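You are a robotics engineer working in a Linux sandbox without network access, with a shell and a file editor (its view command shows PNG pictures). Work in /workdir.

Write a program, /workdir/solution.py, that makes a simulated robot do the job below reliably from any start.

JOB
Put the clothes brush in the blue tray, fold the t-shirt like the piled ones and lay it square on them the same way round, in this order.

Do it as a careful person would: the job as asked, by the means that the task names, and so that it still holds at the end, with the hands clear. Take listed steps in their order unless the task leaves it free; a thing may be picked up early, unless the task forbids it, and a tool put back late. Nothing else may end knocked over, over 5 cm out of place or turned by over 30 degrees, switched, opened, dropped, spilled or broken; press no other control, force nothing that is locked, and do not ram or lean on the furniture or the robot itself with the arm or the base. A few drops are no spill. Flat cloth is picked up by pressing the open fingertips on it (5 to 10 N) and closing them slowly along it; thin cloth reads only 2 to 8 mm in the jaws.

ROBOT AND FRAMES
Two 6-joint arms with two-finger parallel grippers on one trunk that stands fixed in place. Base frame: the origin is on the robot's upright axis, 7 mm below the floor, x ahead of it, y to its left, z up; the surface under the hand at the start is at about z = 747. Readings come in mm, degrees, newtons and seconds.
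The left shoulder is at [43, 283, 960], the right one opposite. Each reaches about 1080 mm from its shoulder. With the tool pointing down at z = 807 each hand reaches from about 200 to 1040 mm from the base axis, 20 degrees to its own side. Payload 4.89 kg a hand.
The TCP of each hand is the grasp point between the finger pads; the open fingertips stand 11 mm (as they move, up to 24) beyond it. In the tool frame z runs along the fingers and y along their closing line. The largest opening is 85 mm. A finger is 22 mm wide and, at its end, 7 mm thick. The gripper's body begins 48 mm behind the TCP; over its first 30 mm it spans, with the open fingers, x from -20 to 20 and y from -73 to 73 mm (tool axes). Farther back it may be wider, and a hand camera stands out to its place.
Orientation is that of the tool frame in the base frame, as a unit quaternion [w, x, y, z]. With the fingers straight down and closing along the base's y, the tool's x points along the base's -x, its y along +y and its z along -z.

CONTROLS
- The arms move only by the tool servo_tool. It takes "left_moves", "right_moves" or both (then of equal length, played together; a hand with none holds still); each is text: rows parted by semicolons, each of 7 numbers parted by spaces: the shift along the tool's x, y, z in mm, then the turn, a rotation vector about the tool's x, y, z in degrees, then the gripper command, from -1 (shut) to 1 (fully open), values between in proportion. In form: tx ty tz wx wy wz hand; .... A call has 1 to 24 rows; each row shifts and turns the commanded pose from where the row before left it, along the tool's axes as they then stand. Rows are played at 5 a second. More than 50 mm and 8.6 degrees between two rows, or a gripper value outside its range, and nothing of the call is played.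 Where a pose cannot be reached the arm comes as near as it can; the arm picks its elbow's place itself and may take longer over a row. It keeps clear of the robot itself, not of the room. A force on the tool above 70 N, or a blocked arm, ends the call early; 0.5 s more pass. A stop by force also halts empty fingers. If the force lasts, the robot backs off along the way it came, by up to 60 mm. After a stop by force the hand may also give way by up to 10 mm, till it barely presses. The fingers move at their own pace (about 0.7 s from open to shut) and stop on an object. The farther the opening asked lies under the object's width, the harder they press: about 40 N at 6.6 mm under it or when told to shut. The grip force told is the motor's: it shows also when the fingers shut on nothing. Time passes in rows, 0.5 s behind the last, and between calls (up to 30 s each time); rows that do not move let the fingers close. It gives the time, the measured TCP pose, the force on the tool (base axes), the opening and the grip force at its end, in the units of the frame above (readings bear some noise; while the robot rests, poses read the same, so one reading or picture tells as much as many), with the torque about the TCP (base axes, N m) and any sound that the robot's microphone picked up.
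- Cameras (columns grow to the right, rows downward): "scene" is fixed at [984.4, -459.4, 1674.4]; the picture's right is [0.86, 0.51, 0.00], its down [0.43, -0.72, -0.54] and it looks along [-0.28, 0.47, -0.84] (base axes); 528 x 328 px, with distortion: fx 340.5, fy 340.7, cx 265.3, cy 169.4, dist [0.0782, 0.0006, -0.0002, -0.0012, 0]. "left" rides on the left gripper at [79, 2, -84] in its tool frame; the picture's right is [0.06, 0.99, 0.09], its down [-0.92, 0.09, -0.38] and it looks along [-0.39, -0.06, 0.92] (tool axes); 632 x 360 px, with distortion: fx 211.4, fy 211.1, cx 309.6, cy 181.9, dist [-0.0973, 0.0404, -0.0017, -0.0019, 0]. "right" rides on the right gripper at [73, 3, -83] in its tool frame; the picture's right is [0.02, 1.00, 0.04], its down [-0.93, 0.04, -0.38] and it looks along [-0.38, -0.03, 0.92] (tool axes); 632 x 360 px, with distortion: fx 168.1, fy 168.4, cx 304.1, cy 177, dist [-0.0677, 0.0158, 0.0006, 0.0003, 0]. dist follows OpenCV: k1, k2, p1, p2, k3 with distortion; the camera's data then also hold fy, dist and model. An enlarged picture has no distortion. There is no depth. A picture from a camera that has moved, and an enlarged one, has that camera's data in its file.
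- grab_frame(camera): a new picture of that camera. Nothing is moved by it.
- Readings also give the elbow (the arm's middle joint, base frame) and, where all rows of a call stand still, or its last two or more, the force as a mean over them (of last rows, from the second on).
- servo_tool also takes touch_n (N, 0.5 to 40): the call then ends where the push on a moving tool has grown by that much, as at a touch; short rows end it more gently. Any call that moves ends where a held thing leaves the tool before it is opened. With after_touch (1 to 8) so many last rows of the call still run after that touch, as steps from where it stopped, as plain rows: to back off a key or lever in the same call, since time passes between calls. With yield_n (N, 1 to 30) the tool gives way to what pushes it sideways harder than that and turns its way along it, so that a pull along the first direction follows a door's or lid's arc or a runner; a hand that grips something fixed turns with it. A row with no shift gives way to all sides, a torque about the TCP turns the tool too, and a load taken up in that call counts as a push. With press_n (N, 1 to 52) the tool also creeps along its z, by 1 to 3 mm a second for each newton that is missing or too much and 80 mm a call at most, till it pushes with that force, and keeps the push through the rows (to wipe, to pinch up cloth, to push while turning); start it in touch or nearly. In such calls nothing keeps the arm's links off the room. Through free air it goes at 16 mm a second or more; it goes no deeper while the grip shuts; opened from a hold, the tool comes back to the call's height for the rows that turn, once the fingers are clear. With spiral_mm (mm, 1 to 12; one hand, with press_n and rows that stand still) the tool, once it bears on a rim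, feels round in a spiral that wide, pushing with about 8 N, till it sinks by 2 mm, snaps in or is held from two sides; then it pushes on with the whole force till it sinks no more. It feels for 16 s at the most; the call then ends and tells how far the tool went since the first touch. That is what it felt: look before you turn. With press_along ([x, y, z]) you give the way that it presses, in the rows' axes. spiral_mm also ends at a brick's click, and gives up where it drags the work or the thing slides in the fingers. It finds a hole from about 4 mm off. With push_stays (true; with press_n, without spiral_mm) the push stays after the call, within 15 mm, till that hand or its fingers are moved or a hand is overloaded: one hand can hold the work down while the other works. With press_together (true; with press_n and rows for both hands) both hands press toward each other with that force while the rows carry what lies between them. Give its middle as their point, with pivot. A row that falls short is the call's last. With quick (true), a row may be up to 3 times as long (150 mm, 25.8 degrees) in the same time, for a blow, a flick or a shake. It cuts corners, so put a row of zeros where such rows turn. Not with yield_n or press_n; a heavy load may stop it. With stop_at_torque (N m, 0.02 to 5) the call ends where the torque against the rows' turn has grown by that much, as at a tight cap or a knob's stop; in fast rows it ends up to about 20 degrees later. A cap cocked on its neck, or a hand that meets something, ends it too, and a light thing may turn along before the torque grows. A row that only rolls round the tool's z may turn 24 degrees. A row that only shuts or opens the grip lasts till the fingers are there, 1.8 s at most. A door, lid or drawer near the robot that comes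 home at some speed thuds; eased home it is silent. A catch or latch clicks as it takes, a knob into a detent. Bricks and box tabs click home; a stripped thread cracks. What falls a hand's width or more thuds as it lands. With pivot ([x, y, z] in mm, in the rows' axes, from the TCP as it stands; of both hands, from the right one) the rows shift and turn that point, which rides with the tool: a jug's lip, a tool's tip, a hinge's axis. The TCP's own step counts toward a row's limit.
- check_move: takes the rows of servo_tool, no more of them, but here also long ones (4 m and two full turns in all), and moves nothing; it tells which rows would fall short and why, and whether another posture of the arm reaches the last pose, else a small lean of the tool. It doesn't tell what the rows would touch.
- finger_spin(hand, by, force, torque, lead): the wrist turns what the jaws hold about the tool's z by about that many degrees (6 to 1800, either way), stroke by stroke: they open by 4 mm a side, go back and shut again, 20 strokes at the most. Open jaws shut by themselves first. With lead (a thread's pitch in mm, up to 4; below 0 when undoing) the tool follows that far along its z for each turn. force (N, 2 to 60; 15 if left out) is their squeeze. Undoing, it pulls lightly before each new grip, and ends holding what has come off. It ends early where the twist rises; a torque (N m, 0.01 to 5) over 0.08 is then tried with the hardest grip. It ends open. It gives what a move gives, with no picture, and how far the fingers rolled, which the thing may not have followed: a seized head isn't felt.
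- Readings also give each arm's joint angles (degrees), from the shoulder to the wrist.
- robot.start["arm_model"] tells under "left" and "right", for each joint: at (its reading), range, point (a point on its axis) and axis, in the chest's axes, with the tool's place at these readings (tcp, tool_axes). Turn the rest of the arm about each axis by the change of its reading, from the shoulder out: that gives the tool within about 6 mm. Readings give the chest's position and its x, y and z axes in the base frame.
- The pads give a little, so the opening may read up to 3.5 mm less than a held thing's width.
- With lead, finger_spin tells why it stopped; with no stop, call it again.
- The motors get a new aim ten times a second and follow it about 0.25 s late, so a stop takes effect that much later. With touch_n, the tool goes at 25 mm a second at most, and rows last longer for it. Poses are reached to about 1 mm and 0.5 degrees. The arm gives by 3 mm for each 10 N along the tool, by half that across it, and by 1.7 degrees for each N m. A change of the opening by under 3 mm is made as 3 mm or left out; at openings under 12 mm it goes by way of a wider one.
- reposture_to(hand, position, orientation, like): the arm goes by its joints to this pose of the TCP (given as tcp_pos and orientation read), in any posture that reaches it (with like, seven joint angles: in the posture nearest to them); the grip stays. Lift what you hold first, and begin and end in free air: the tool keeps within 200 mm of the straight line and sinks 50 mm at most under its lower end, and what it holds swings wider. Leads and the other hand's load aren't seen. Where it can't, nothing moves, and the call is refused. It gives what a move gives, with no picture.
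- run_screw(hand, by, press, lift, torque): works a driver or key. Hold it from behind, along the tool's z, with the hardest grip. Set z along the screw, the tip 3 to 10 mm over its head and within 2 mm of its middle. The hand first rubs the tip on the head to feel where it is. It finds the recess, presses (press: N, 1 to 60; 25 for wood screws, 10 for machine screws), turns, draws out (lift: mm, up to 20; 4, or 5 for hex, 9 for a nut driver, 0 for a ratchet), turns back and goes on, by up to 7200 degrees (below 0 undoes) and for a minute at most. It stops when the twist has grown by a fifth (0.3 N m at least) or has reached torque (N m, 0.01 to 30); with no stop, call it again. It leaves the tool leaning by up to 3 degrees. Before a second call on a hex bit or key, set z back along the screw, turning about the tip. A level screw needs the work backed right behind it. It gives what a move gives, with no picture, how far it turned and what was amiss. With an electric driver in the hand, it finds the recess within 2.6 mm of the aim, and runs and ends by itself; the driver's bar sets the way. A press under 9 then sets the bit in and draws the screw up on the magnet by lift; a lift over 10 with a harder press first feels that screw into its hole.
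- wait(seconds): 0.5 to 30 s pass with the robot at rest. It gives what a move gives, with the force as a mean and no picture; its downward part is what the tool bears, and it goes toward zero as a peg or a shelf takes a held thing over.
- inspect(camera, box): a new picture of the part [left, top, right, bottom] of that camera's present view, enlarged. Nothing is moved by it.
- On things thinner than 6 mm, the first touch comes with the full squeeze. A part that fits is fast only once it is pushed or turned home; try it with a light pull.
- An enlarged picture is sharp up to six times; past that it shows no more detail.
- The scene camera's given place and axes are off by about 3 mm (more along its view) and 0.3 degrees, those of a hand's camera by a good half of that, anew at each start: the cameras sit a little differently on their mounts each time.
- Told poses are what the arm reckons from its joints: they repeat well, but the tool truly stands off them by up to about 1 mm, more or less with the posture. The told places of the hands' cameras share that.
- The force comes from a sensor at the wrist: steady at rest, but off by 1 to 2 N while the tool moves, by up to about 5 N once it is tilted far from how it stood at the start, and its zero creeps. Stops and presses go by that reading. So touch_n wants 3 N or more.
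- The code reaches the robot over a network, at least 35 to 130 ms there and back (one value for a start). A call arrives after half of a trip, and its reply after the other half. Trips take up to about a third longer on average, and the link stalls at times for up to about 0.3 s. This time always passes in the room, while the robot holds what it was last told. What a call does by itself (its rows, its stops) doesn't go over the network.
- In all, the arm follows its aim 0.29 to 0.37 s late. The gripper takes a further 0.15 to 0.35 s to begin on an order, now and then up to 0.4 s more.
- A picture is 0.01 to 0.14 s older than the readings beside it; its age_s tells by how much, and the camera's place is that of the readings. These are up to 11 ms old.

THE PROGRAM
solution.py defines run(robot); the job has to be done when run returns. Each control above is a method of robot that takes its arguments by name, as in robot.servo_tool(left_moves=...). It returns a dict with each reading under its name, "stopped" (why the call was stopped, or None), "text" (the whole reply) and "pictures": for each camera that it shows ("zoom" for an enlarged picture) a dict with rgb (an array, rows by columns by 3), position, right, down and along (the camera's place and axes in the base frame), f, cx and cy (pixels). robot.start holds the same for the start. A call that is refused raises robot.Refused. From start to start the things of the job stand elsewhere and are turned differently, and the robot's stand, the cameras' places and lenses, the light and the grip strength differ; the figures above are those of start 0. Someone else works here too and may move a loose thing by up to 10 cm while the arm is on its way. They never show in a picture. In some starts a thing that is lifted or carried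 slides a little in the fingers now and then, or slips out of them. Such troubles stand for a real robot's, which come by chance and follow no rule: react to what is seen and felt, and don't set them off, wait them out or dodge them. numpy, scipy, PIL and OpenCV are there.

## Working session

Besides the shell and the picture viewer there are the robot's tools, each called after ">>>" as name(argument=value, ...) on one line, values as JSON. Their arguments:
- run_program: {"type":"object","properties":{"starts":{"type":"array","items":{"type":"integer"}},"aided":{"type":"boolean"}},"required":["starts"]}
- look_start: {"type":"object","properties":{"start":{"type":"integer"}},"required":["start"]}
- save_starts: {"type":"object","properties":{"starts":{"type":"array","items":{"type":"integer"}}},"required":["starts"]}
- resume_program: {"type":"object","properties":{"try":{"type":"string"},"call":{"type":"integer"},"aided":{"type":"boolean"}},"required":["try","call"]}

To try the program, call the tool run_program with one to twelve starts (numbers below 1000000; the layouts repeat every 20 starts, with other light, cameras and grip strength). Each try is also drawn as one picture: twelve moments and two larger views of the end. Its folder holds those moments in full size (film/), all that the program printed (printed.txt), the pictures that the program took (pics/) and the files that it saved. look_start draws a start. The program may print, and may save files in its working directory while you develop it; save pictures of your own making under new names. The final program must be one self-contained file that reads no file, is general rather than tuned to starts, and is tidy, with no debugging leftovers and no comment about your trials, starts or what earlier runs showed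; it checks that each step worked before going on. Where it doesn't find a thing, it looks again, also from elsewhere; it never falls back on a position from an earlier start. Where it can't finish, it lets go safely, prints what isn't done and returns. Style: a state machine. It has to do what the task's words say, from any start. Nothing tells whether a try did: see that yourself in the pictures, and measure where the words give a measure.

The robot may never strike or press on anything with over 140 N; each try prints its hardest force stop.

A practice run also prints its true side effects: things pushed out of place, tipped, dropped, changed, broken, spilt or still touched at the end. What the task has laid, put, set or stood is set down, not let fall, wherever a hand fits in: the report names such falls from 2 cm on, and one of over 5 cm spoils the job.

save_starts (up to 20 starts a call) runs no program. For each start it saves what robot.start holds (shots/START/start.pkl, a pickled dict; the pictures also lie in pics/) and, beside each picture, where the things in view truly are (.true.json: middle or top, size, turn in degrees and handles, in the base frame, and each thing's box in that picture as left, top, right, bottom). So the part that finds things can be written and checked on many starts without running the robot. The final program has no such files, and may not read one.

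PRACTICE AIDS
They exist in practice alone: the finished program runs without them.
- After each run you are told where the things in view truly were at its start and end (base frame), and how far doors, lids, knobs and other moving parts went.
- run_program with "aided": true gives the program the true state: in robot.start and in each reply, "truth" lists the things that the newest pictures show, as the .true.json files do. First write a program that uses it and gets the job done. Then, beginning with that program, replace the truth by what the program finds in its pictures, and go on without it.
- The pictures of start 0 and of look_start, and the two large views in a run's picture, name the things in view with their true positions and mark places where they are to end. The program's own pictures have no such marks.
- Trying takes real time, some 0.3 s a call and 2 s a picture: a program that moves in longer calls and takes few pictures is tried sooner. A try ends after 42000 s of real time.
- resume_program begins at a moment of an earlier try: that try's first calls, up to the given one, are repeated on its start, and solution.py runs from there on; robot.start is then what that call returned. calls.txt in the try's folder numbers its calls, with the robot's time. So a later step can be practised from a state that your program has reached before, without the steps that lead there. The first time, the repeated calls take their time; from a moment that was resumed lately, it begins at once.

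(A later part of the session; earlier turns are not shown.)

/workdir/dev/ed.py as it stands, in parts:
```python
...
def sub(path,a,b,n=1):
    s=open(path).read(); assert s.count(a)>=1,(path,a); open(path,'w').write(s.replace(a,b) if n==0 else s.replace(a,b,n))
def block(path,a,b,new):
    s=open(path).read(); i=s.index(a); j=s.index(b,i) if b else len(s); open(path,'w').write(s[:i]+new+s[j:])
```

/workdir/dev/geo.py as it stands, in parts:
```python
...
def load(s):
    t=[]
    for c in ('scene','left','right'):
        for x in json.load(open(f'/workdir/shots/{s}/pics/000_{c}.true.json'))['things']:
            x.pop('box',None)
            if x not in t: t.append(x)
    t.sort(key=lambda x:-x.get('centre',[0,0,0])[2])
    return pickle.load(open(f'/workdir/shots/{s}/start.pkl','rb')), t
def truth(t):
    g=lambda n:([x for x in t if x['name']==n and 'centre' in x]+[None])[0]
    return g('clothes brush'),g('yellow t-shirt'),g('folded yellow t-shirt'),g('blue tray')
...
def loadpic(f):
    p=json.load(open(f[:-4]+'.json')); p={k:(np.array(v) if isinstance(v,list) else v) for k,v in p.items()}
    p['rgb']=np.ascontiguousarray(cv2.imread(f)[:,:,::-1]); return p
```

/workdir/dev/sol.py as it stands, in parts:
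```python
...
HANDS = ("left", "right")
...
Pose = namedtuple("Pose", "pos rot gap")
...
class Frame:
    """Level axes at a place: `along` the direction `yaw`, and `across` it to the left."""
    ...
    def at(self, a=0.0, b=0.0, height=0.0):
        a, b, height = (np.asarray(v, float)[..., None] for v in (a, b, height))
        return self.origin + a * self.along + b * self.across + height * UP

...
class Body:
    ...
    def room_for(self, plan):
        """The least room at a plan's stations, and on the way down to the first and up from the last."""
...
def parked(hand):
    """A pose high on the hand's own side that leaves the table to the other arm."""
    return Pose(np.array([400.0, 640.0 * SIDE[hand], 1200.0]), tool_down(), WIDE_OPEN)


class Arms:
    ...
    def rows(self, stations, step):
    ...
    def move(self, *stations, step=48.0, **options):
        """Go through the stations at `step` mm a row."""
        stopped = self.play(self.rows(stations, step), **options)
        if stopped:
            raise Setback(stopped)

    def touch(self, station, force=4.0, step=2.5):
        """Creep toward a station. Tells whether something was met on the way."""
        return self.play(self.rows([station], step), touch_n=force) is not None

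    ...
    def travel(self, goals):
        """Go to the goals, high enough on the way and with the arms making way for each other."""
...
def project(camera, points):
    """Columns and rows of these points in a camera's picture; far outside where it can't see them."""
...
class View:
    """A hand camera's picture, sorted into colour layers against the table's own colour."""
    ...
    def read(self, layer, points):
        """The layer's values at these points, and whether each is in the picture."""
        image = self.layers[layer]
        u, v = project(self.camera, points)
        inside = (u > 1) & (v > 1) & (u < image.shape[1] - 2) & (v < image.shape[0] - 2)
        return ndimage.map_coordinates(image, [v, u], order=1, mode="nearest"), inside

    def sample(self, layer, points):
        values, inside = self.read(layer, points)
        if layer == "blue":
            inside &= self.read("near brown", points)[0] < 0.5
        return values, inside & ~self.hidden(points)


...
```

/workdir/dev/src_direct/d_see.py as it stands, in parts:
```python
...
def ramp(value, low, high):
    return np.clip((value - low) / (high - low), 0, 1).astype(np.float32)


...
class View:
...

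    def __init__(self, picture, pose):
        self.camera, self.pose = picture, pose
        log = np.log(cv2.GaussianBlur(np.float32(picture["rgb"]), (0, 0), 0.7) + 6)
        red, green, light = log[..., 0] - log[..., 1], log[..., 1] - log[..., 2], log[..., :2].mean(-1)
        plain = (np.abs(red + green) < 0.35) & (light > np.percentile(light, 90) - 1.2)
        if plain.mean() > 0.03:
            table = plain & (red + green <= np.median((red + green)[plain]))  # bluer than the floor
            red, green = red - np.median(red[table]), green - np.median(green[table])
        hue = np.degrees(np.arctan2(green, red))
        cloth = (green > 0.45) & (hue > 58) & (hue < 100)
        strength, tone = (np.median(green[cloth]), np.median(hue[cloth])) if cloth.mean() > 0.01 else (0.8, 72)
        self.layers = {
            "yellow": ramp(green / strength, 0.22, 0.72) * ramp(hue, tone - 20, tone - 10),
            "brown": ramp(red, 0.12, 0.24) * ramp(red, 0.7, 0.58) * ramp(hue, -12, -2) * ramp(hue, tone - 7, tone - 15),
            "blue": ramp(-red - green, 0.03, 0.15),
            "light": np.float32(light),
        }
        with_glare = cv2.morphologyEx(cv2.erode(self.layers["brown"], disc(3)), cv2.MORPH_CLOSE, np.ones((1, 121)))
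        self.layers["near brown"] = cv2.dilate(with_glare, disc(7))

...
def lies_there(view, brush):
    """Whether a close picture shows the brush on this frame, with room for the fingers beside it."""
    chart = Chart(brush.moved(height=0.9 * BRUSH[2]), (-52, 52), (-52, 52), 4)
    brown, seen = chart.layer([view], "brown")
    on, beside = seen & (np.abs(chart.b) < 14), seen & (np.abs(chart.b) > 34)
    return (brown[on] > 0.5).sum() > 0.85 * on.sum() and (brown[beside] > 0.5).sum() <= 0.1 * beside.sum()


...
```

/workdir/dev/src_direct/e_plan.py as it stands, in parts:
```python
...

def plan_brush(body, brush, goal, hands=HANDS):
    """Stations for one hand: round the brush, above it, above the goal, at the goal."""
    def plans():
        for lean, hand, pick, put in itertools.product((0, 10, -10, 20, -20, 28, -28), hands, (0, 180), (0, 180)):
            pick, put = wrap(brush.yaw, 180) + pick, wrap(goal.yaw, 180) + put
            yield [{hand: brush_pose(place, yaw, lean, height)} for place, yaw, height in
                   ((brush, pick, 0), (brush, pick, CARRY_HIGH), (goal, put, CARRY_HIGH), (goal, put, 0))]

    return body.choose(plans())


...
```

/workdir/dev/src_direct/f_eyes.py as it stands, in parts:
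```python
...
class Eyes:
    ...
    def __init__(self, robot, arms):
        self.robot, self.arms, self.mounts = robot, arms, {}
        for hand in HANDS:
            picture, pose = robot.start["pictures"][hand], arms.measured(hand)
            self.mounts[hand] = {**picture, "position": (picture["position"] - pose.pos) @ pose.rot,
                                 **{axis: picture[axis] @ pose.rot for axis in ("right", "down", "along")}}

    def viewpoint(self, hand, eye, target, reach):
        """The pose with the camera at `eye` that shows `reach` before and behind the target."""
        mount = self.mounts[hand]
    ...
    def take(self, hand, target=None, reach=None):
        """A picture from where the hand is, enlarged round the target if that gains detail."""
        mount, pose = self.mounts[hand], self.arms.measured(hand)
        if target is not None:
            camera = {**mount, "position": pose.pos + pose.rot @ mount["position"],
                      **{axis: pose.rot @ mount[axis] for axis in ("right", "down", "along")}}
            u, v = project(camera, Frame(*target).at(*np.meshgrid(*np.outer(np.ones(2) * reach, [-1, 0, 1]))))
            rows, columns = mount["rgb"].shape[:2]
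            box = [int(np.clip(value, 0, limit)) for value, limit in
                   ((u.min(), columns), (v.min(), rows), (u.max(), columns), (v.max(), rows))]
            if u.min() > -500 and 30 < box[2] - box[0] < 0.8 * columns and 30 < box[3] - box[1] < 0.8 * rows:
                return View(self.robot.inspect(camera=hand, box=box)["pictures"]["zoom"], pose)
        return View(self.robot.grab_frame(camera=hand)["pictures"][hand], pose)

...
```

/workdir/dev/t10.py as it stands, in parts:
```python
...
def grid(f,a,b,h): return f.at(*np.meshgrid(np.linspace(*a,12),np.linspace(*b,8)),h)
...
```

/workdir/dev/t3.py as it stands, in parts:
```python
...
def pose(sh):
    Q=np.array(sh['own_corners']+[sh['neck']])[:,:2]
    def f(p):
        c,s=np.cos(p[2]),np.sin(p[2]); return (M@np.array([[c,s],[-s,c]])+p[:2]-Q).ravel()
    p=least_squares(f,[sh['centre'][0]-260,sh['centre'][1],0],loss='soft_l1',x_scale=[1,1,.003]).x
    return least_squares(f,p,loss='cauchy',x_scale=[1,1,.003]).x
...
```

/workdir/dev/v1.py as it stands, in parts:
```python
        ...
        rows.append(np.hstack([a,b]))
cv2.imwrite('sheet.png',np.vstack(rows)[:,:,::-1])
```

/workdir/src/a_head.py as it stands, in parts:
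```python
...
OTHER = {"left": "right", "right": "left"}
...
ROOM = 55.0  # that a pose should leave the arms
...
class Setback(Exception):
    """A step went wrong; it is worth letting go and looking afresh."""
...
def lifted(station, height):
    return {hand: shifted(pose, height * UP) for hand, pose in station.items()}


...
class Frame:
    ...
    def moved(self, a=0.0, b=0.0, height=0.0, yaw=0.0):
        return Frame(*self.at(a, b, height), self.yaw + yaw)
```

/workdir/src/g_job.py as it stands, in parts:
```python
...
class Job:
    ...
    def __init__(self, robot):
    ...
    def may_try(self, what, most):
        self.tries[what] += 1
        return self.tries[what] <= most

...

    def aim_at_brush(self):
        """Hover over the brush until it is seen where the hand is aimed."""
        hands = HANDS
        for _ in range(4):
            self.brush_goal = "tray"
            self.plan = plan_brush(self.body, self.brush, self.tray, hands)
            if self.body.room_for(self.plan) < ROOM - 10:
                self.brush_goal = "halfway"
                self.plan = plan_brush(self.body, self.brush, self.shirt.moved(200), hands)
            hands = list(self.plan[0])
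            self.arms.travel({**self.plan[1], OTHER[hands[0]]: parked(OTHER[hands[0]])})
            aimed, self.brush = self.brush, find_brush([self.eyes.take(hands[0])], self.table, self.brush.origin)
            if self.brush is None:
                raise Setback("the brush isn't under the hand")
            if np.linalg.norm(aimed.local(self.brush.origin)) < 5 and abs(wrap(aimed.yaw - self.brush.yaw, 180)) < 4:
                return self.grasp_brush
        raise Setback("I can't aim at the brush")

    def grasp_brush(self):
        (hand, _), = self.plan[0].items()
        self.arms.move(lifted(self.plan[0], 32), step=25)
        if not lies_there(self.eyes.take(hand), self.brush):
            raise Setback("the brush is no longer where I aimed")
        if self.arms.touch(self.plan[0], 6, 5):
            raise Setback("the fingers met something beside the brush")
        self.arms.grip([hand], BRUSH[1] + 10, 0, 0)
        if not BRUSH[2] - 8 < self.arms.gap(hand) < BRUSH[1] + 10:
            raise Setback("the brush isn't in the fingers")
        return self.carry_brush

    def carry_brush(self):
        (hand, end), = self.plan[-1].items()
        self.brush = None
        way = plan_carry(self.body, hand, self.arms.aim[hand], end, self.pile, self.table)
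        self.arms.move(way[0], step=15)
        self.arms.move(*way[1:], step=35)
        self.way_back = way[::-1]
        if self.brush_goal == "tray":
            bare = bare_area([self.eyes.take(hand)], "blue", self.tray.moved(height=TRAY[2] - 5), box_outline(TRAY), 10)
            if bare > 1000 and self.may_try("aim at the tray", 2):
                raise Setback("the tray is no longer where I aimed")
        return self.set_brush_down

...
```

>>> save_starts(starts=[1120,1121,1122,1123,1124,1125,1126,1127,1128,1129,1130,1131,1132,1133,1134,1135,1136,1137,1138,1139])

```text
shots/1120: start.pkl, pics/000_scene.true.json, pics/000_right.true.json, pics/000_left.true.json
shots/1121: start.pkl, pics/000_scene.true.json, pics/000_right.true.json, pics/000_left.true.json
shots/1122: start.pkl, pics/000_scene.true.json, pics/000_right.true.json, pics/000_left.true.json
shots/1123: start.pkl, pics/000_scene.true.json, pics/000_right.true.json, pics/000_left.true.json
shots/1124: start.pkl, pics/000_scene.true.json, pics/000_right.true.json, pics/000_left.true.json
shots/1125: start.pkl, pics/000_scene.true.json, pics/000_right.true.json, pics/000_left.true.json
shots/1126: start.pkl, pics/000_scene.true.json, pics/000_right.true.json, pics/000_left.true.json
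shots/1127: start.pkl, pics/000_scene.true.json, pics/000_right.true.json, pics/000_left.true.json
shots/1128: start.pkl, pics/000_scene.true.json, pics/000_right.true.json, pics/000_left.true.json
shots/1129: start.pkl, pics/000_scene.true.json, pics/000_right.true.json, pics/000_left.true.json
shots/1130: start.pkl, pics/000_scene.true.json, pics/000_right.true.json, pics/000_left.true.json
shots/1131: start.pkl, pics/000_scene.true.json, pics/000_right.true.json, pics/000_left.true.json
shots/1132: start.pkl, pics/000_scene.true.json, pics/000_right.true.json, pics/000_left.true.json
shots/1133: start.pkl, pics/000_scene.true.json, pics/000_right.true.json, pics/000_left.true.json
shots/1134: start.pkl, pics/000_scene.true.json, pics/000_right.true.json, pics/000_left.true.json
shots/1135: start.pkl, pics/000_scene.true.json, pics/000_right.true.json, pics/000_left.true.json
shots/1136: start.pkl, pics/000_scene.true.json, pics/000_right.true.json, pics/000_left.true.json
shots/1137: start.pkl, pics/000_scene.true.json, pics/000_right.true.json, pics/000_left.true.json
shots/1138: start.pkl, pics/000_scene.true.json, pics/000_right.true.json, pics/000_left.true.json
shots/1139: start.pkl, pics/000_scene.true.json, pics/000_right.true.json, pics/000_left.true.json
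```

>>> save_starts(starts=[1140,1141,1142,1143,1144,1145,1146,1147,1148,1149,1150,1151,1152,1153,1154,1155,1156,1157,603,604])

```text
shots/1140: start.pkl, pics/000_scene.true.json, pics/000_right.true.json, pics/000_left.true.json
shots/1141: start.pkl, pics/000_scene.true.json, pics/000_right.true.json, pics/000_left.true.json
shots/1142: start.pkl, pics/000_scene.true.json, pics/000_right.true.json, pics/000_left.true.json
shots/1143: start.pkl, pics/000_scene.true.json, pics/000_right.true.json, pics/000_left.true.json
shots/1144: start.pkl, pics/000_scene.true.json, pics/000_right.true.json, pics/000_left.true.json
shots/1145: start.pkl, pics/000_scene.true.json, pics/000_right.true.json, pics/000_left.true.json
shots/1146: start.pkl, pics/000_scene.true.json, pics/000_right.true.json, pics/000_left.true.json
shots/1147: start.pkl, pics/000_scene.true.json, pics/000_right.true.json, pics/000_left.true.json
shots/1148: start.pkl, pics/000_scene.true.json, pics/000_right.true.json, pics/000_left.true.json
shots/1149: start.pkl, pics/000_scene.true.json, pics/000_right.true.json, pics/000_left.true.json
shots/1150: start.pkl, pics/000_scene.true.json, pics/000_right.true.json, pics/000_left.true.json
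shots/1151: start.pkl, pics/000_scene.true.json, pics/000_right.true.json, pics/000_left.true.json
shots/1152: start.pkl, pics/000_scene.true.json, pics/000_right.true.json, pics/000_left.true.json
shots/1153: start.pkl, pics/000_scene.true.json, pics/000_right.true.json, pics/000_left.true.json
shots/1154: start.pkl, pics/000_scene.true.json, pics/000_right.true.json, pics/000_left.true.json
shots/1155: start.pkl, pics/000_scene.true.json, pics/000_right.true.json, pics/000_left.true.json
shots/1156: start.pkl, pics/000_scene.true.json, pics/000_right.true.json, pics/000_left.true.json
shots/1157: start.pkl, pics/000_scene.true.json, pics/000_right.true.json, pics/000_left.true.json
shots/603: start.pkl, pics/000_scene.true.json, pics/000_right.true.json, pics/000_left.true.json
shots/604: start.pkl, pics/000_scene.true.json, pics/000_right.true.json, pics/000_left.true.json
```

```bash
cd /workdir/dev; cat > c1.py <<'E'
# camera and colour statistics over the saved starts
from sol import *
import geo,os,pickle
out=[]; cams=[]
for s in sorted(map(int,os.listdir('../shots'))):
    st,t=geo.load(s); br,sh,pi,tr=geo.truth(t+geo.load(s%20)[1]+geo.load(s%20+20)[1])
    for h in HANDS:
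        p=st['pictures'][h]; w,x,y,z=st[h+'_orientation']; pose=Pose(np.array(st[h+'_tcp_pos']),Rotation.from_quat([x,y,z,w]).as_matrix(),85.)
        al=p['along']@pose.rot; pos=(p['position']-pose.pos)@pose.rot
        cams.append((s,p['f'],*pos,np.degrees(np.arctan2(-al[0],al[2])),np.degrees(np.arctan2(-al[0],al[2])-np.arctan(p['cy']/p['f'])),np.degrees(np.arcsin(al[1])),np.degrees(np.arcsin((p['right']@pose.rot)[0])),*p['rgb'].shape[:2]))
        v=View(p,pose); rec={'s':s,'h':h}
        for name,F,(A,B) in (('brush',Frame(*br['centre'][:2],br['foot_top_z'][1]-3,br['yaw']),(50,12)),('tray',Frame(*tr['centre'][:2],tr['foot_top_z'][0]+5,tr['yaw']),(70,30)),('shirt',Frame(*sh['centre'],0),(110,110)),('pile',Frame(*pi['centre'][:2],pi['foot_top_z'][1],pi['yaw']),(70,70))):
            P=F.at(*np.meshgrid(np.linspace(-A,A,15),np.linspace(-B,B,7))).reshape(-1,3); ok=v.sample('light',P)[1]
            if ok.mean()>.5:
                u,w=project(p,P[ok]); rec[name]=np.median(p['rgb'][w.round().astype(int),u.round().astype(int)],0)
                rec[name+'L']={k:(v.read(k,P[ok])[0]>.5).mean() for k in('yellow','brown','blue')}
                rec[name+'uv']=(u,w)
        out.append(rec)
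pickle.dump(out,open('data/colours.pkl','wb'))
c=np.array(cams); np.set_printoptions(precision=1,suppress=True,linewidth=150)
print('s f x y z tilt top side roll rows cols'); print(np.percentile(c,[0,2,10,50,90,98,100],axis=0))
for n,k in (('brush','brown'),('tray','blue'),('shirt','yellow'),('pile','yellow')):
    R=[r for r in out if n in r]; print(n,len(R),'bad',[(r['s'],r['h'][0],round(r[n+'L'][k],2)) for r in R if r[n+'L'][k]<.85])
print('brush as yellow',[(r['s'],r['h'][0],round(r['brushL']['yellow'],2)) for r in out if 'brush' in r and r['brushL']['yellow']>.1])
E
python3 c1.py
```

```text
s f x y z tilt top side roll rows cols
[[   0.   129.3   71.8   -5.5  -87.8   20.4  -33.1   -4.1   -6.9  360.   632. ]
 [   4.   140.4   73.1   -5.2  -87.6   20.7  -28.4   -3.9   -6.2  360.   632. ]
 [  19.9  154.9   74.6   -4.4  -87.    21.8  -25.1   -3.3   -4.4  360.   632. ]
 [1057.5  182.8   78.8    0.6  -84.1   25.7  -18.9   -0.2    0.3  360.   632. ]
 [1137.1  212.8   83.1    5.4  -81.2   29.4  -12.6    3.2    4.5  360.   632. ]
 [1153.   274.6   84.7    6.4  -80.6   30.3   -5.5    3.9    5.7  360.   632. ]
 [1157.   316.7   85.9    6.8  -80.2   30.5   -1.7    4.1    6.9  360.   632. ]]
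brush 219 bad []
tray 316 bad []
shirt 390 bad []
pile 185 bad []
brush as yellow [(604, 'l', np.float64(0.16)), (604, 'r', np.float64(0.49))]
```

```bash
cd /workdir/dev; cat > c2.py <<'E'
from sol import *
import geo,pickle
R=pickle.load(open('data/colours.pkl','rb')); rows=[]
for r in R:
    p=geo.load(r['s'])[0]['pictures'][r['h']]
    log = np.log(cv2.GaussianBlur(np.float32(p["rgb"]), (0, 0), 0.7) + 6)
    red, green, light = log[..., 0] - log[..., 1], log[..., 1] - log[..., 2], log[..., :2].mean(-1)
    plain = (np.abs(red + green) < 0.35) & (light > np.percentile(light, 90) - 1.2)
    table = plain & (red + green <= np.median((red + green)[plain])); r0,g0,l0=np.median(red[table]),np.median(green[table]),np.median(light[table])
    def f(n):
        if n not in r: return [np.nan]*4
        l=np.log(r[n]+6); a,b=l[0]-l[1]-r0,l[1]-l[2]-g0; return [a,b,np.degrees(np.arctan2(b,a)),l[:2].mean()-l0]
    rows.append([r['s'],r0,g0,*f('brush'),*f('shirt'),*f('tray')])
A=np.array(rows); np.set_printoptions(precision=2,suppress=True,linewidth=170)
print('s r0 g0 | brush red green hue light | shirt | tray'); print(np.nanpercentile(A,[0,2,10,50,90,98,100],axis=0)[:,1:])
D=A[:,7:11]-A[:,3:7]; print('shirt-brush'); print(np.nanpercentile(D,[0,1,2,10,50,90,98,100],axis=0))
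print('tray blue',np.nanpercentile(-A[:,11]-A[:,12],[0,1,2,10,50,90,100]))
print(A[A[:,0]==604]); 
import matplotlib; matplotlib.use('Agg'); import matplotlib.pyplot as plt
fig,ax=plt.subplots(1,2,figsize=(13,6)); 
for i,c in((3,'brown'),(7,'gold'),(11,'b')): ax[0].plot(A[:,i],A[:,i+1],'.',color=c)
ax[1].plot(D[:,2],D[:,3],'.'); ax[0].grid(); ax[1].grid(); plt.savefig('sheet.png',dpi=80)
E
python3 c2.py
```

```text
s r0 g0 | brush red green hue light | shirt | tray
[[  -0.21   -0.16    0.2     0.1    16.61   -0.34    0.15    0.47   58.04    0.07   -0.48   -0.32 -173.33   -0.76]
 [  -0.17   -0.14    0.26    0.14   20.42   -0.26    0.16    0.54   62.65    0.16   -0.45   -0.28 -166.8    -0.68]
 [  -0.13   -0.1     0.3     0.19   26.13   -0.17    0.19    0.63   65.6     0.25   -0.4    -0.24 -162.14   -0.59]
 [  -0.06   -0.03    0.37    0.27   36.95    0.      0.26    0.81   72.54    0.41   -0.3    -0.17 -151.22   -0.42]
 [   0.01    0.04    0.44    0.4    48.51    0.12    0.32    1.03   78.25    0.53   -0.22   -0.11 -138.33   -0.3 ]
 [   0.05    0.09    0.48    0.49   52.08    0.19    0.36    1.17   80.14    0.6    -0.16   -0.07 -132.06   -0.21]
 [   0.14    0.13    0.5     0.53   57.22    0.3     0.38    1.36   81.51    0.66   -0.12   -0.03 -118.43   -0.18]]
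shirt-brush
[[-0.3   0.14 14.81  0.11]
 [-0.27  0.23 16.89  0.16]
 [-0.25  0.27 18.34  0.2 ]
 [-0.2   0.35 22.84  0.28]
 [-0.12  0.53 35.76  0.43]
 [-0.04  0.78 47.77  0.56]
 [-0.    0.94 52.61  0.64]
 [ 0.06  1.11 57.91  0.68]]
tray blue [0.2  0.26 0.29 0.36 0.47 0.59 0.69]
[[ 604.     -0.06    0.06    0.33    0.36   47.22   -0.15    0.29    0.64   65.65    0.41   -0.29   -0.15 -152.63   -0.41]
 [ 604.      0.01   -0.04    0.43    0.5    49.61    0.05    0.31    0.64   64.42    0.54   -0.37   -0.19 -153.08   -0.31]]Traceback (most recent call last):
  File "/workdir/dev/c2.py", line 19, in <module>
    import matplotlib; matplotlib.use('Agg'); import matplotlib.pyplot as plt
    ^^^^^^^^^^^^^^^^^
ModuleNotFoundError: No module named 'matplotlib'
```

```bash
cd /workdir/dev; cat > c3.py <<'E'
from sol import *
import geo,glob,sys
def feats(p):
    log = np.log(cv2.GaussianBlur(np.float32(p["rgb"]), (0, 0), 0.7) + 6)
    red, green, light = log[..., 0] - log[..., 1], log[..., 1] - log[..., 2], log[..., :2].mean(-1)
    plain = (np.abs(red + green) < 0.35) & (light > np.percentile(light, 90) - 1.2)
    table = plain & (red + green <= np.median((red + green)[plain])); r0,g0=np.median(red[table]),np.median(green[table])
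    red-=r0; green-=g0; hue=np.degrees(np.arctan2(green,red)); cloth = (green > 0.45) & (hue > 58) & (hue < 100)
    return red,green,light,hue,cloth,r0,g0
if __name__=='__main__':
  p=geo.loadpic('../runs/025_start604/pics/022_left.png'); red,green,light,hue,cloth,r0,g0=feats(p)
  print(r0,g0,np.percentile(hue[cloth],[1,10,50,90,99]),np.percentile(hue[105:185,308:328],[1,10,50,90,99]),p['rgb'][140,318],p['rgb'][100,420],p['rgb'][100,600])
  T=[]
  for f in ['../runs/025_start604/pics/022_left.png','../runs/025_start604/pics/018_zoom.png']+[sorted(glob.glob(d+'/pics/0[2-9]*_[lr]*.png'))[k] for d in sorted(glob.glob('../runs/024*'))[:7] for k in (1,5)]:
    red,green,light,hue,cloth,r0,g0=feats(geo.loadpic(f)); d=np.median(hue[cloth])-hue
    im=cv2.applyColorMap(np.uint8(np.clip((d+5)*255/25,0,255)),cv2.COLORMAP_JET)*(red+green>.4)[...,None]; T.append(cv2.resize(im,(420,240)))
  cv2.imwrite('sheet.png',np.vstack([np.hstack(T[i:i+4]) for i in range(0,16,4)]))
E
python3 c3.py
```

```text
-0.037373066 0.10885048 [61.45312943 62.91193314 64.87117767 65.93721924 66.61578156] [48.38043877 50.92372894 53.32751846 55.66899834 57.30194096] [114  78  36] [191 146  65] [226 183  98]
```

View /workdir/dev/sheet.png

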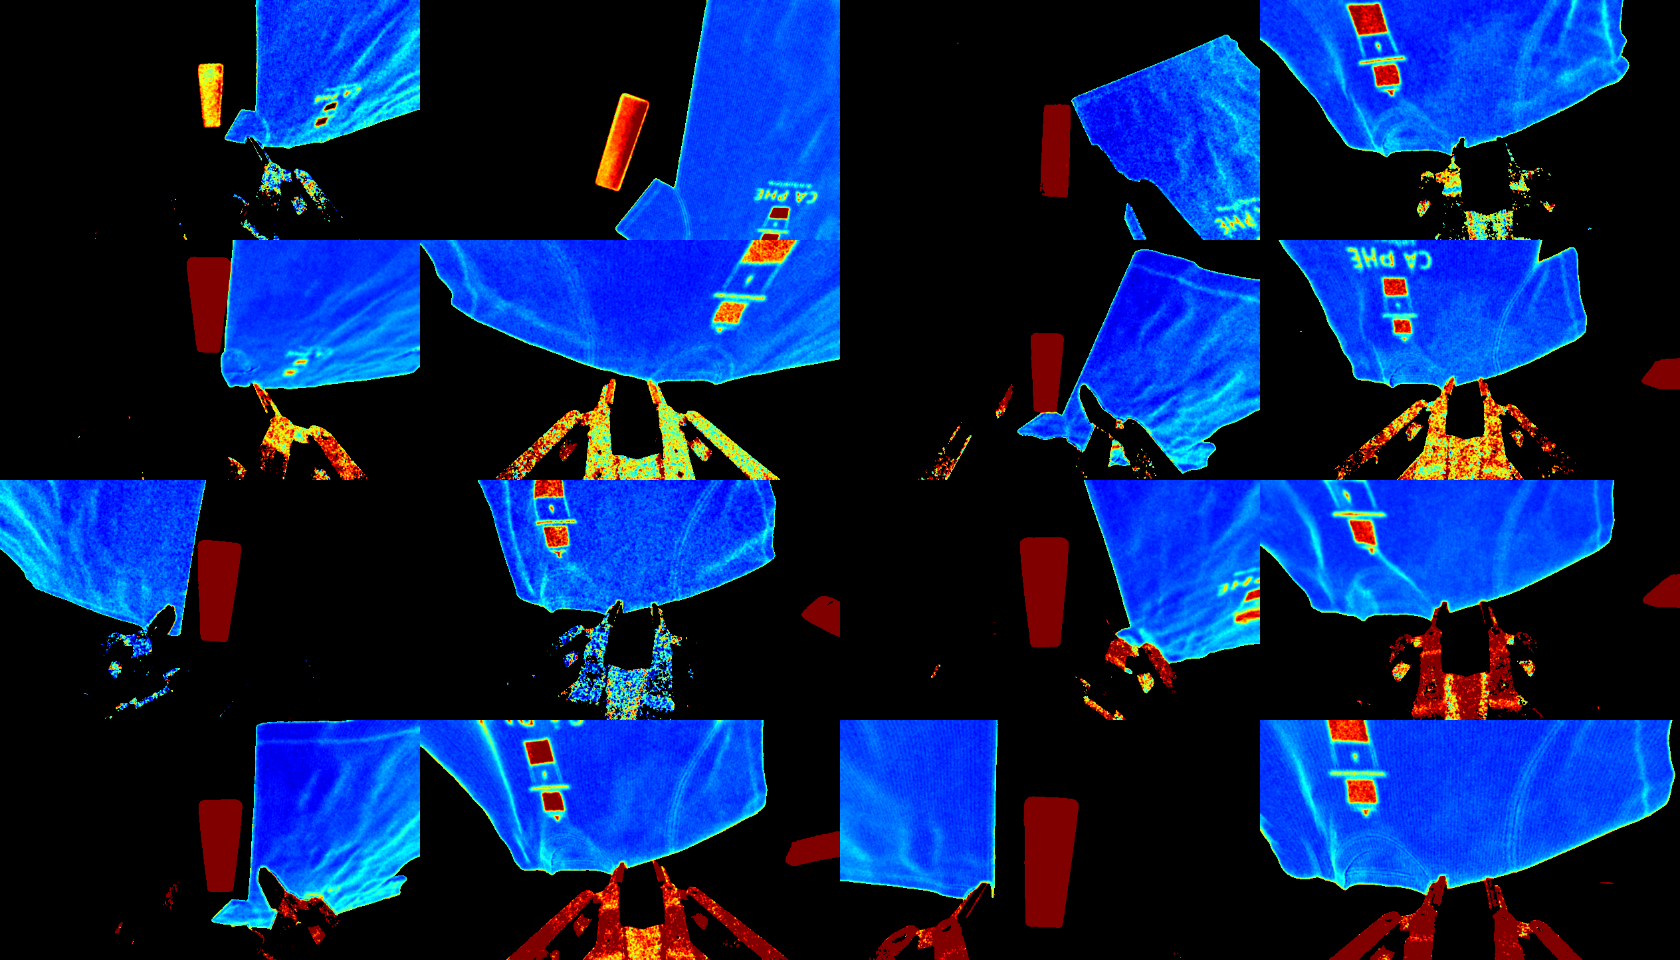

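```bash
cd /workdir/dev; python3 - <<'E'
from ed import *
sub('src/d_see.py','''    def __init__(self, picture, pose):
        self.camera''','''    def __init__(self, picture, pose, tone=58.0):
        """`tone` is the hue that the cloth is expected to have, or a low guess at it."""
        self.camera''')
block('src/d_see.py','        cloth = (green > 0.45)','            "blue": ramp','''        cloth, strength = (green > 0.38) & (hue > tone - 8) & (hue < 100), 0.8
        if cloth.mean() > 0.01:
            strength, tone = np.median(green[cloth]), np.percentile(hue[cloth], 60)
        self.tone = tone
        self.layers = {
            "yellow": ramp(green / strength, 0.22, 0.72) * ramp(tone - hue, 20, 10),
            "brown": ramp(red, 0.1, 0.22) * ramp(red, 0.7, 0.58) * ramp(hue, -12, -2) * ramp(tone - hue, 4, 11),
''')
sub('src/f_eyes.py','self.robot, self.arms, self.mounts = robot, arms, {}','self.robot, self.arms, self.mounts, self.tones = robot, arms, {}, {}')
sub('src/f_eyes.py','''for axis in ("right", "down", "along")}}

    def viewpoint''','''for axis in ("right", "down", "along")}}
            self.tones[hand] = View(picture, pose).tone

    def viewpoint''')
sub('src/f_eyes.py','["zoom"], pose)','["zoom"], pose, self.tones[hand])')
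sub('src/f_eyes.py','["pictures"][hand], pose)','["pictures"][hand], pose, self.tones[hand])')
sub('src/d_see.py','(-52, 52), (-52, 52), 4)','(-56, 56), (-52, 52), 4)')
sub('src/d_see.py','(np.abs(chart.b) < 14)','(np.abs(chart.b) < 10)')
sub('src/d_see.py','.sum() > 0.85 * on.sum()','.sum() >= 0.8 * on.sum()')
block('src/g_job.py','    def aim_at_brush','        if self.arms.touch(self.plan[0], 6, 5)','''    def aim_at_brush(self):
        """Come down over the brush. Where no one hand reaches both it and the tray, it is set down between them."""
        for self.brush_goal in (self.tray, self.shirt.moved(200)):
            self.plan = plan_brush(self.body, self.brush, self.brush_goal)
            if self.body.room_for(self.plan) >= ROOM - 10:
                break
        hand, = self.plan[0]
        self.arms.travel({**self.plan[1], OTHER[hand]: parked(OTHER[hand])})
        views = [self.eyes.take(hand)]
        self.arms.move(lifted(self.plan[0], 32), step=25)
        views.append(self.eyes.take(hand))
        if not all(lies_there(view, self.brush) for view in views) and self.may_try("aim at the brush", 3):
            raise Setback("the brush is no longer where I aimed")
        return self.grasp_brush

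    def grasp_brush(self):
        hand, = self.plan[0]
''')
sub('src/g_job.py','if self.brush_goal == "tray":','if self.brush_goal is self.tray:')
sub('src/e_plan.py','def plan_brush(body, brush, goal, hands=HANDS):','def plan_brush(body, brush, goal):')
sub('src/e_plan.py','28, -28), hands, (0','28, -28), HANDS, (0')
E
cd ..; ./build.sh; sed -n '/^class View/,/def hidden/p' src/d_see.py; sed -n '/def aim_at_brush/,/def carry_brush/p' src/g_job.py; cat dev/ed.py dev/t13.py; sed -n '/== lift_strip/,/== pat_sides/p' runs/024_start494/log.txt | cut -c1-250
```

```text
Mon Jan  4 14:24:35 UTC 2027
class View:
    """A hand camera's picture, sorted into colour layers against the table's own colour."""

    def __init__(self, picture, pose, tone=58.0):
        """`tone` is the hue that the cloth is expected to have, or a low guess at it."""
        self.camera, self.pose = picture, pose
        log = np.log(cv2.GaussianBlur(np.float32(picture["rgb"]), (0, 0), 0.7) + 6)
        red, green, light = log[..., 0] - log[..., 1], log[..., 1] - log[..., 2], log[..., :2].mean(-1)
        plain = (np.abs(red + green) < 0.35) & (light > np.percentile(light, 90) - 1.2)
        if plain.mean() > 0.03:
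            table = plain & (red + green <= np.median((red + green)[plain]))  # bluer than the floor
            red, green = red - np.median(red[table]), green - np.median(green[table])
        hue = np.degrees(np.arctan2(green, red))
        cloth, strength = (green > 0.38) & (hue > tone - 8) & (hue < 100), 0.8
        if cloth.mean() > 0.01:
            strength, tone = np.median(green[cloth]), np.percentile(hue[cloth], 60)
        self.tone = tone
        self.layers = {
            "yellow": ramp(green / strength, 0.22, 0.72) * ramp(tone - hue, 20, 10),
            "brown": ramp(red, 0.1, 0.22) * ramp(red, 0.7, 0.58) * ramp(hue, -12, -2) * ramp(tone - hue, 4, 11),
            "blue": ramp(-red - green, 0.03, 0.15),
            "light": np.float32(light),
        }
        with_glare = cv2.morphologyEx(cv2.erode(self.layers["brown"], disc(3)), cv2.MORPH_CLOSE, np.ones((1, 121)))
        self.layers["near brown"] = cv2.dilate(with_glare, disc(7))

    def hidden(self, points):
    def aim_at_brush(self):
        """Come down over the brush. Where no one hand reaches both it and the tray, it is set down between them."""
        for self.brush_goal in (self.tray, self.shirt.moved(200)):
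            self.plan = plan_brush(self.body, self.brush, self.brush_goal)
            if self.body.room_for(self.plan) >= ROOM - 10:
                break
        hand, = self.plan[0]
        self.arms.travel({**self.plan[1], OTHER[hand]: parked(OTHER[hand])})
        views = [self.eyes.take(hand)]
        self.arms.move(lifted(self.plan[0], 32), step=25)
        views.append(self.eyes.take(hand))
        if not all(lies_there(view, self.brush) for view in views) and self.may_try("aim at the brush", 3):
            raise Setback("the brush is no longer where I aimed")
        return self.grasp_brush

    def grasp_brush(self):
        hand, = self.plan[0]
        if self.arms.touch(self.plan[0], 6, 5):
            raise Setback("the fingers met something beside the brush")
        self.arms.grip([hand], BRUSH[1] + 10, 0, 0)
        if not BRUSH[2] - 8 < self.arms.gap(hand) < BRUSH[1] + 10:
            raise Setback("the brush isn't in the fingers")
        return self.carry_brush

    def carry_brush(self):
import os; os.chdir('/workdir')
def sub(path,a,b,n=1):
    s=open(path).read(); assert s.count(a)>=1,(path,a); open(path,'w').write(s.replace(a,b) if n==0 else s.replace(a,b,n))
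def block(path,a,b,new):
    s=open(path).read(); i=s.index(a); j=s.index(b,i) if b else len(s); open(path,'w').write(s[:i]+new+s[j:])
from rl import *
from t7 import world
import sys
from multiprocessing import Pool
def err(f,t): return '   NONE    ' if f is None else '%3.0f %3.0f %3.0f'%(*t.local(f.origin),wrap(f.yaw-t.yaw,180))
def one(d):
    s=num(d); B,S,br,T,L=world(s%20)
    zt=float(re.findall(r'table ([0-9.]+)',open(d+'/log.txt').read())[-1])
    V=run_views(d); G=lambda st:[v[3] for v in V if v[0]==st]
    sv=[m() for m in G('survey')[:2]]; out=f'{s} T '+err(find_tray(sv,zt),T)+'|'+err(find_tray([G('look_for_brush')[0]()],zt,T.origin),T)
    out+=' B '+err(find_brush(sv,zt),br)+'|'+err(find_brush([G('look_for_brush')[1]()],zt,br.origin),br)
    if G('aim_at_brush'): out+='|'+err(find_brush([G('aim_at_brush')[0]()],zt,br.origin),br)
    if G('grasp_brush'): out+=' lies %d'%lies_there(G('grasp_brush')[0](),Frame(*br.origin[:2],zt,br.yaw))
    if G('carry_brush'): out+=' bare %d'%bare_area([G('carry_brush')[-1]()],'blue',Frame(*T.origin[:2],zt+19,T.yaw),box_outline(TRAY),10)
    if G('aim_at_brush'): out+=' end T '+err(find_tray([G('look_for_brush')[-2]()],zt,T.origin),T)+' B '+err(find_brush([G('look_for_brush')[-1]()],zt,T.origin),T)
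    out+=' S '+err(find_shirt(sv,zt),S)
    return out
if __name__=='__main__':
    with Pool(4) as p:
        for o in p.map(one,runs(*sys.argv[1:])): print(o)
== lift_strip
#80 servo  real=1013 t=127.0 | l [564.8,-12.5,803.5] F[0.0,0.6,1.1] g63.6/0.1 | r [561.4,-119.8,797.3] F[0.6,-0.6,0.2] g64.0/0.1 
#82 grab_ {'camera': 'left'} real=1014 
     T {corners: [[321,31,743],[332,-170,736],[788,-169,741],[786,31,735]],top_z: 751,own_corners: [[320,-27,732],[322,-119,732],[705,-8,732],[699,-110,735]],lies_open: 0.53,neck: [799,-68,732]}
     P 481.0 343.0 792.0 -99.0
#83 grab_ {'camera': 'right'} real=1015 
     T {corners: [[321,31,743],[332,-170,736],[788,-169,741],[786,31,735]],top_z: 751,own_corners: [[320,-27,732],[322,-119,732],[705,-8,732],[699,-110,735]],lies_open: 0.53,neck: [799,-68,732]}
     P 481.0 343.0 792.0 -99.0
#84 servo  real=1025 t=128.7 | l [565.0,-12.8,763.1] F[-0.2,0.6,1.5] g63.6/0.0 | r [561.3,-119.7,757.3] F[0.5,-0.3,0.6] g64.0/0.0 
#85 servo {'press_n': 8} real=1176 t=133.9 | l [565.4,-15.6,759.8] F[-1.5,-0.5,9.5] g7.2/19.3 | r [562.3,-119.0,760.3] F[0.8,0.9,8.7] g7.6/19.3 
#86 servo  real=1314 t=138.0 | l [747.9,-13.4,1076.8] F[0.8,-0.8,0.2] g7.2/18.8 | r [746.7,-125.1,1074.4] F[1.3,0.8,-1.6] g7.6/18.5 
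#87 servo  real=1419 t=141.8 | l [574.5,383.2,1079.3] F[0.9,-1.2,0.3] g7.2/19.0 | r [558.9,272.8,1076.6] F[0.9,-0.1,-1.2] g7.6/19.5 
   => lift_strip shirt (318 -61 730 -1.0) pile (482 343 791 -8.8) tray (726 376 730 107.3) brush (726 379 730 106.9) table 730.2
== lay_strip
@@ over
#88 grab_ {'camera': 'left'} real=1423 
     T {corners: [[516,238,839],[603,229,855],[627,425,861],[544,425,839]],top_z: 1080,own_corners: [[548,375,835],[554,275,830],[565,364,912],[573,295,921]],lies_open: 0.1,neck: [598,330,841]}
     P 481.0 343.0 792.0 -99.0
#89 grab_ {'camera': 'right'} real=1426 
     T {corners: [[520,237,839],[609,229,856],[629,425,862],[548,424,839]],top_z: 1080,own_corners: [[555,373,834],[559,272,830],[568,363,912],[575,295,922]],lies_open: 0.1,neck: [600,330,842]}
     P 481.0 343.0 792.0 -99.0
#90 servo  real=1578 t=146.5 | l [404.8,409.8,850.2] F[-0.3,-1.2,1.3] g7.2/19.0 | r [389.2,299.5,847.4] F[1.3,-0.2,-0.3] g7.6/19.3 
#91 servo {'touch_n': 4} real=1676 t=148.8 | l [404.9,409.6,829.2] F[-0.8,-0.9,1.9] g7.2/19.0 | r [389.6,300.0,828.3] F[0.8,0.0,1.8] g7.6/19.2 stopped in row 7 (right hand): the force on the tool changed by as much as was asked; the 
@@ down
#92 inspe {'camera': 'scene', 'box': [112, 49, 273, 164]} real=1681 
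     T {corners: [[368,262,801],[574,229,801],[606,427,806],[409,453,796]],top_z: 832,own_corners: [[551,374,794],[551,273,794],[521,365,818],[515,309,814]],lies_open: 0.26,neck: [598,329,793]}
     P 481.0 343.0 792.0 -99.0
#93 servo  real=1737 t=150.2 | l [404.9,409.5,829.3] F[-0.5,-0.2,0.4] g31.2/0.1 | r [389.7,299.3,827.7] F[0.8,-0.7,-0.8] g31.2/0.0 
#94 servo  real=1798 t=153.8 | l [408.1,410.2,887.6] F[-0.6,0.0,0.1] g0.0/16.9 | r [391.3,299.1,887.3] F[0.7,-0.3,-1.5] g0.0/15.1 
   => lay_strip shirt (318 -61 730 -1.0) pile (482 343 791 -8.8) tray (726 376 730 107.3) brush (726 379 730 106.9) table 730.2
== pat_sides
```

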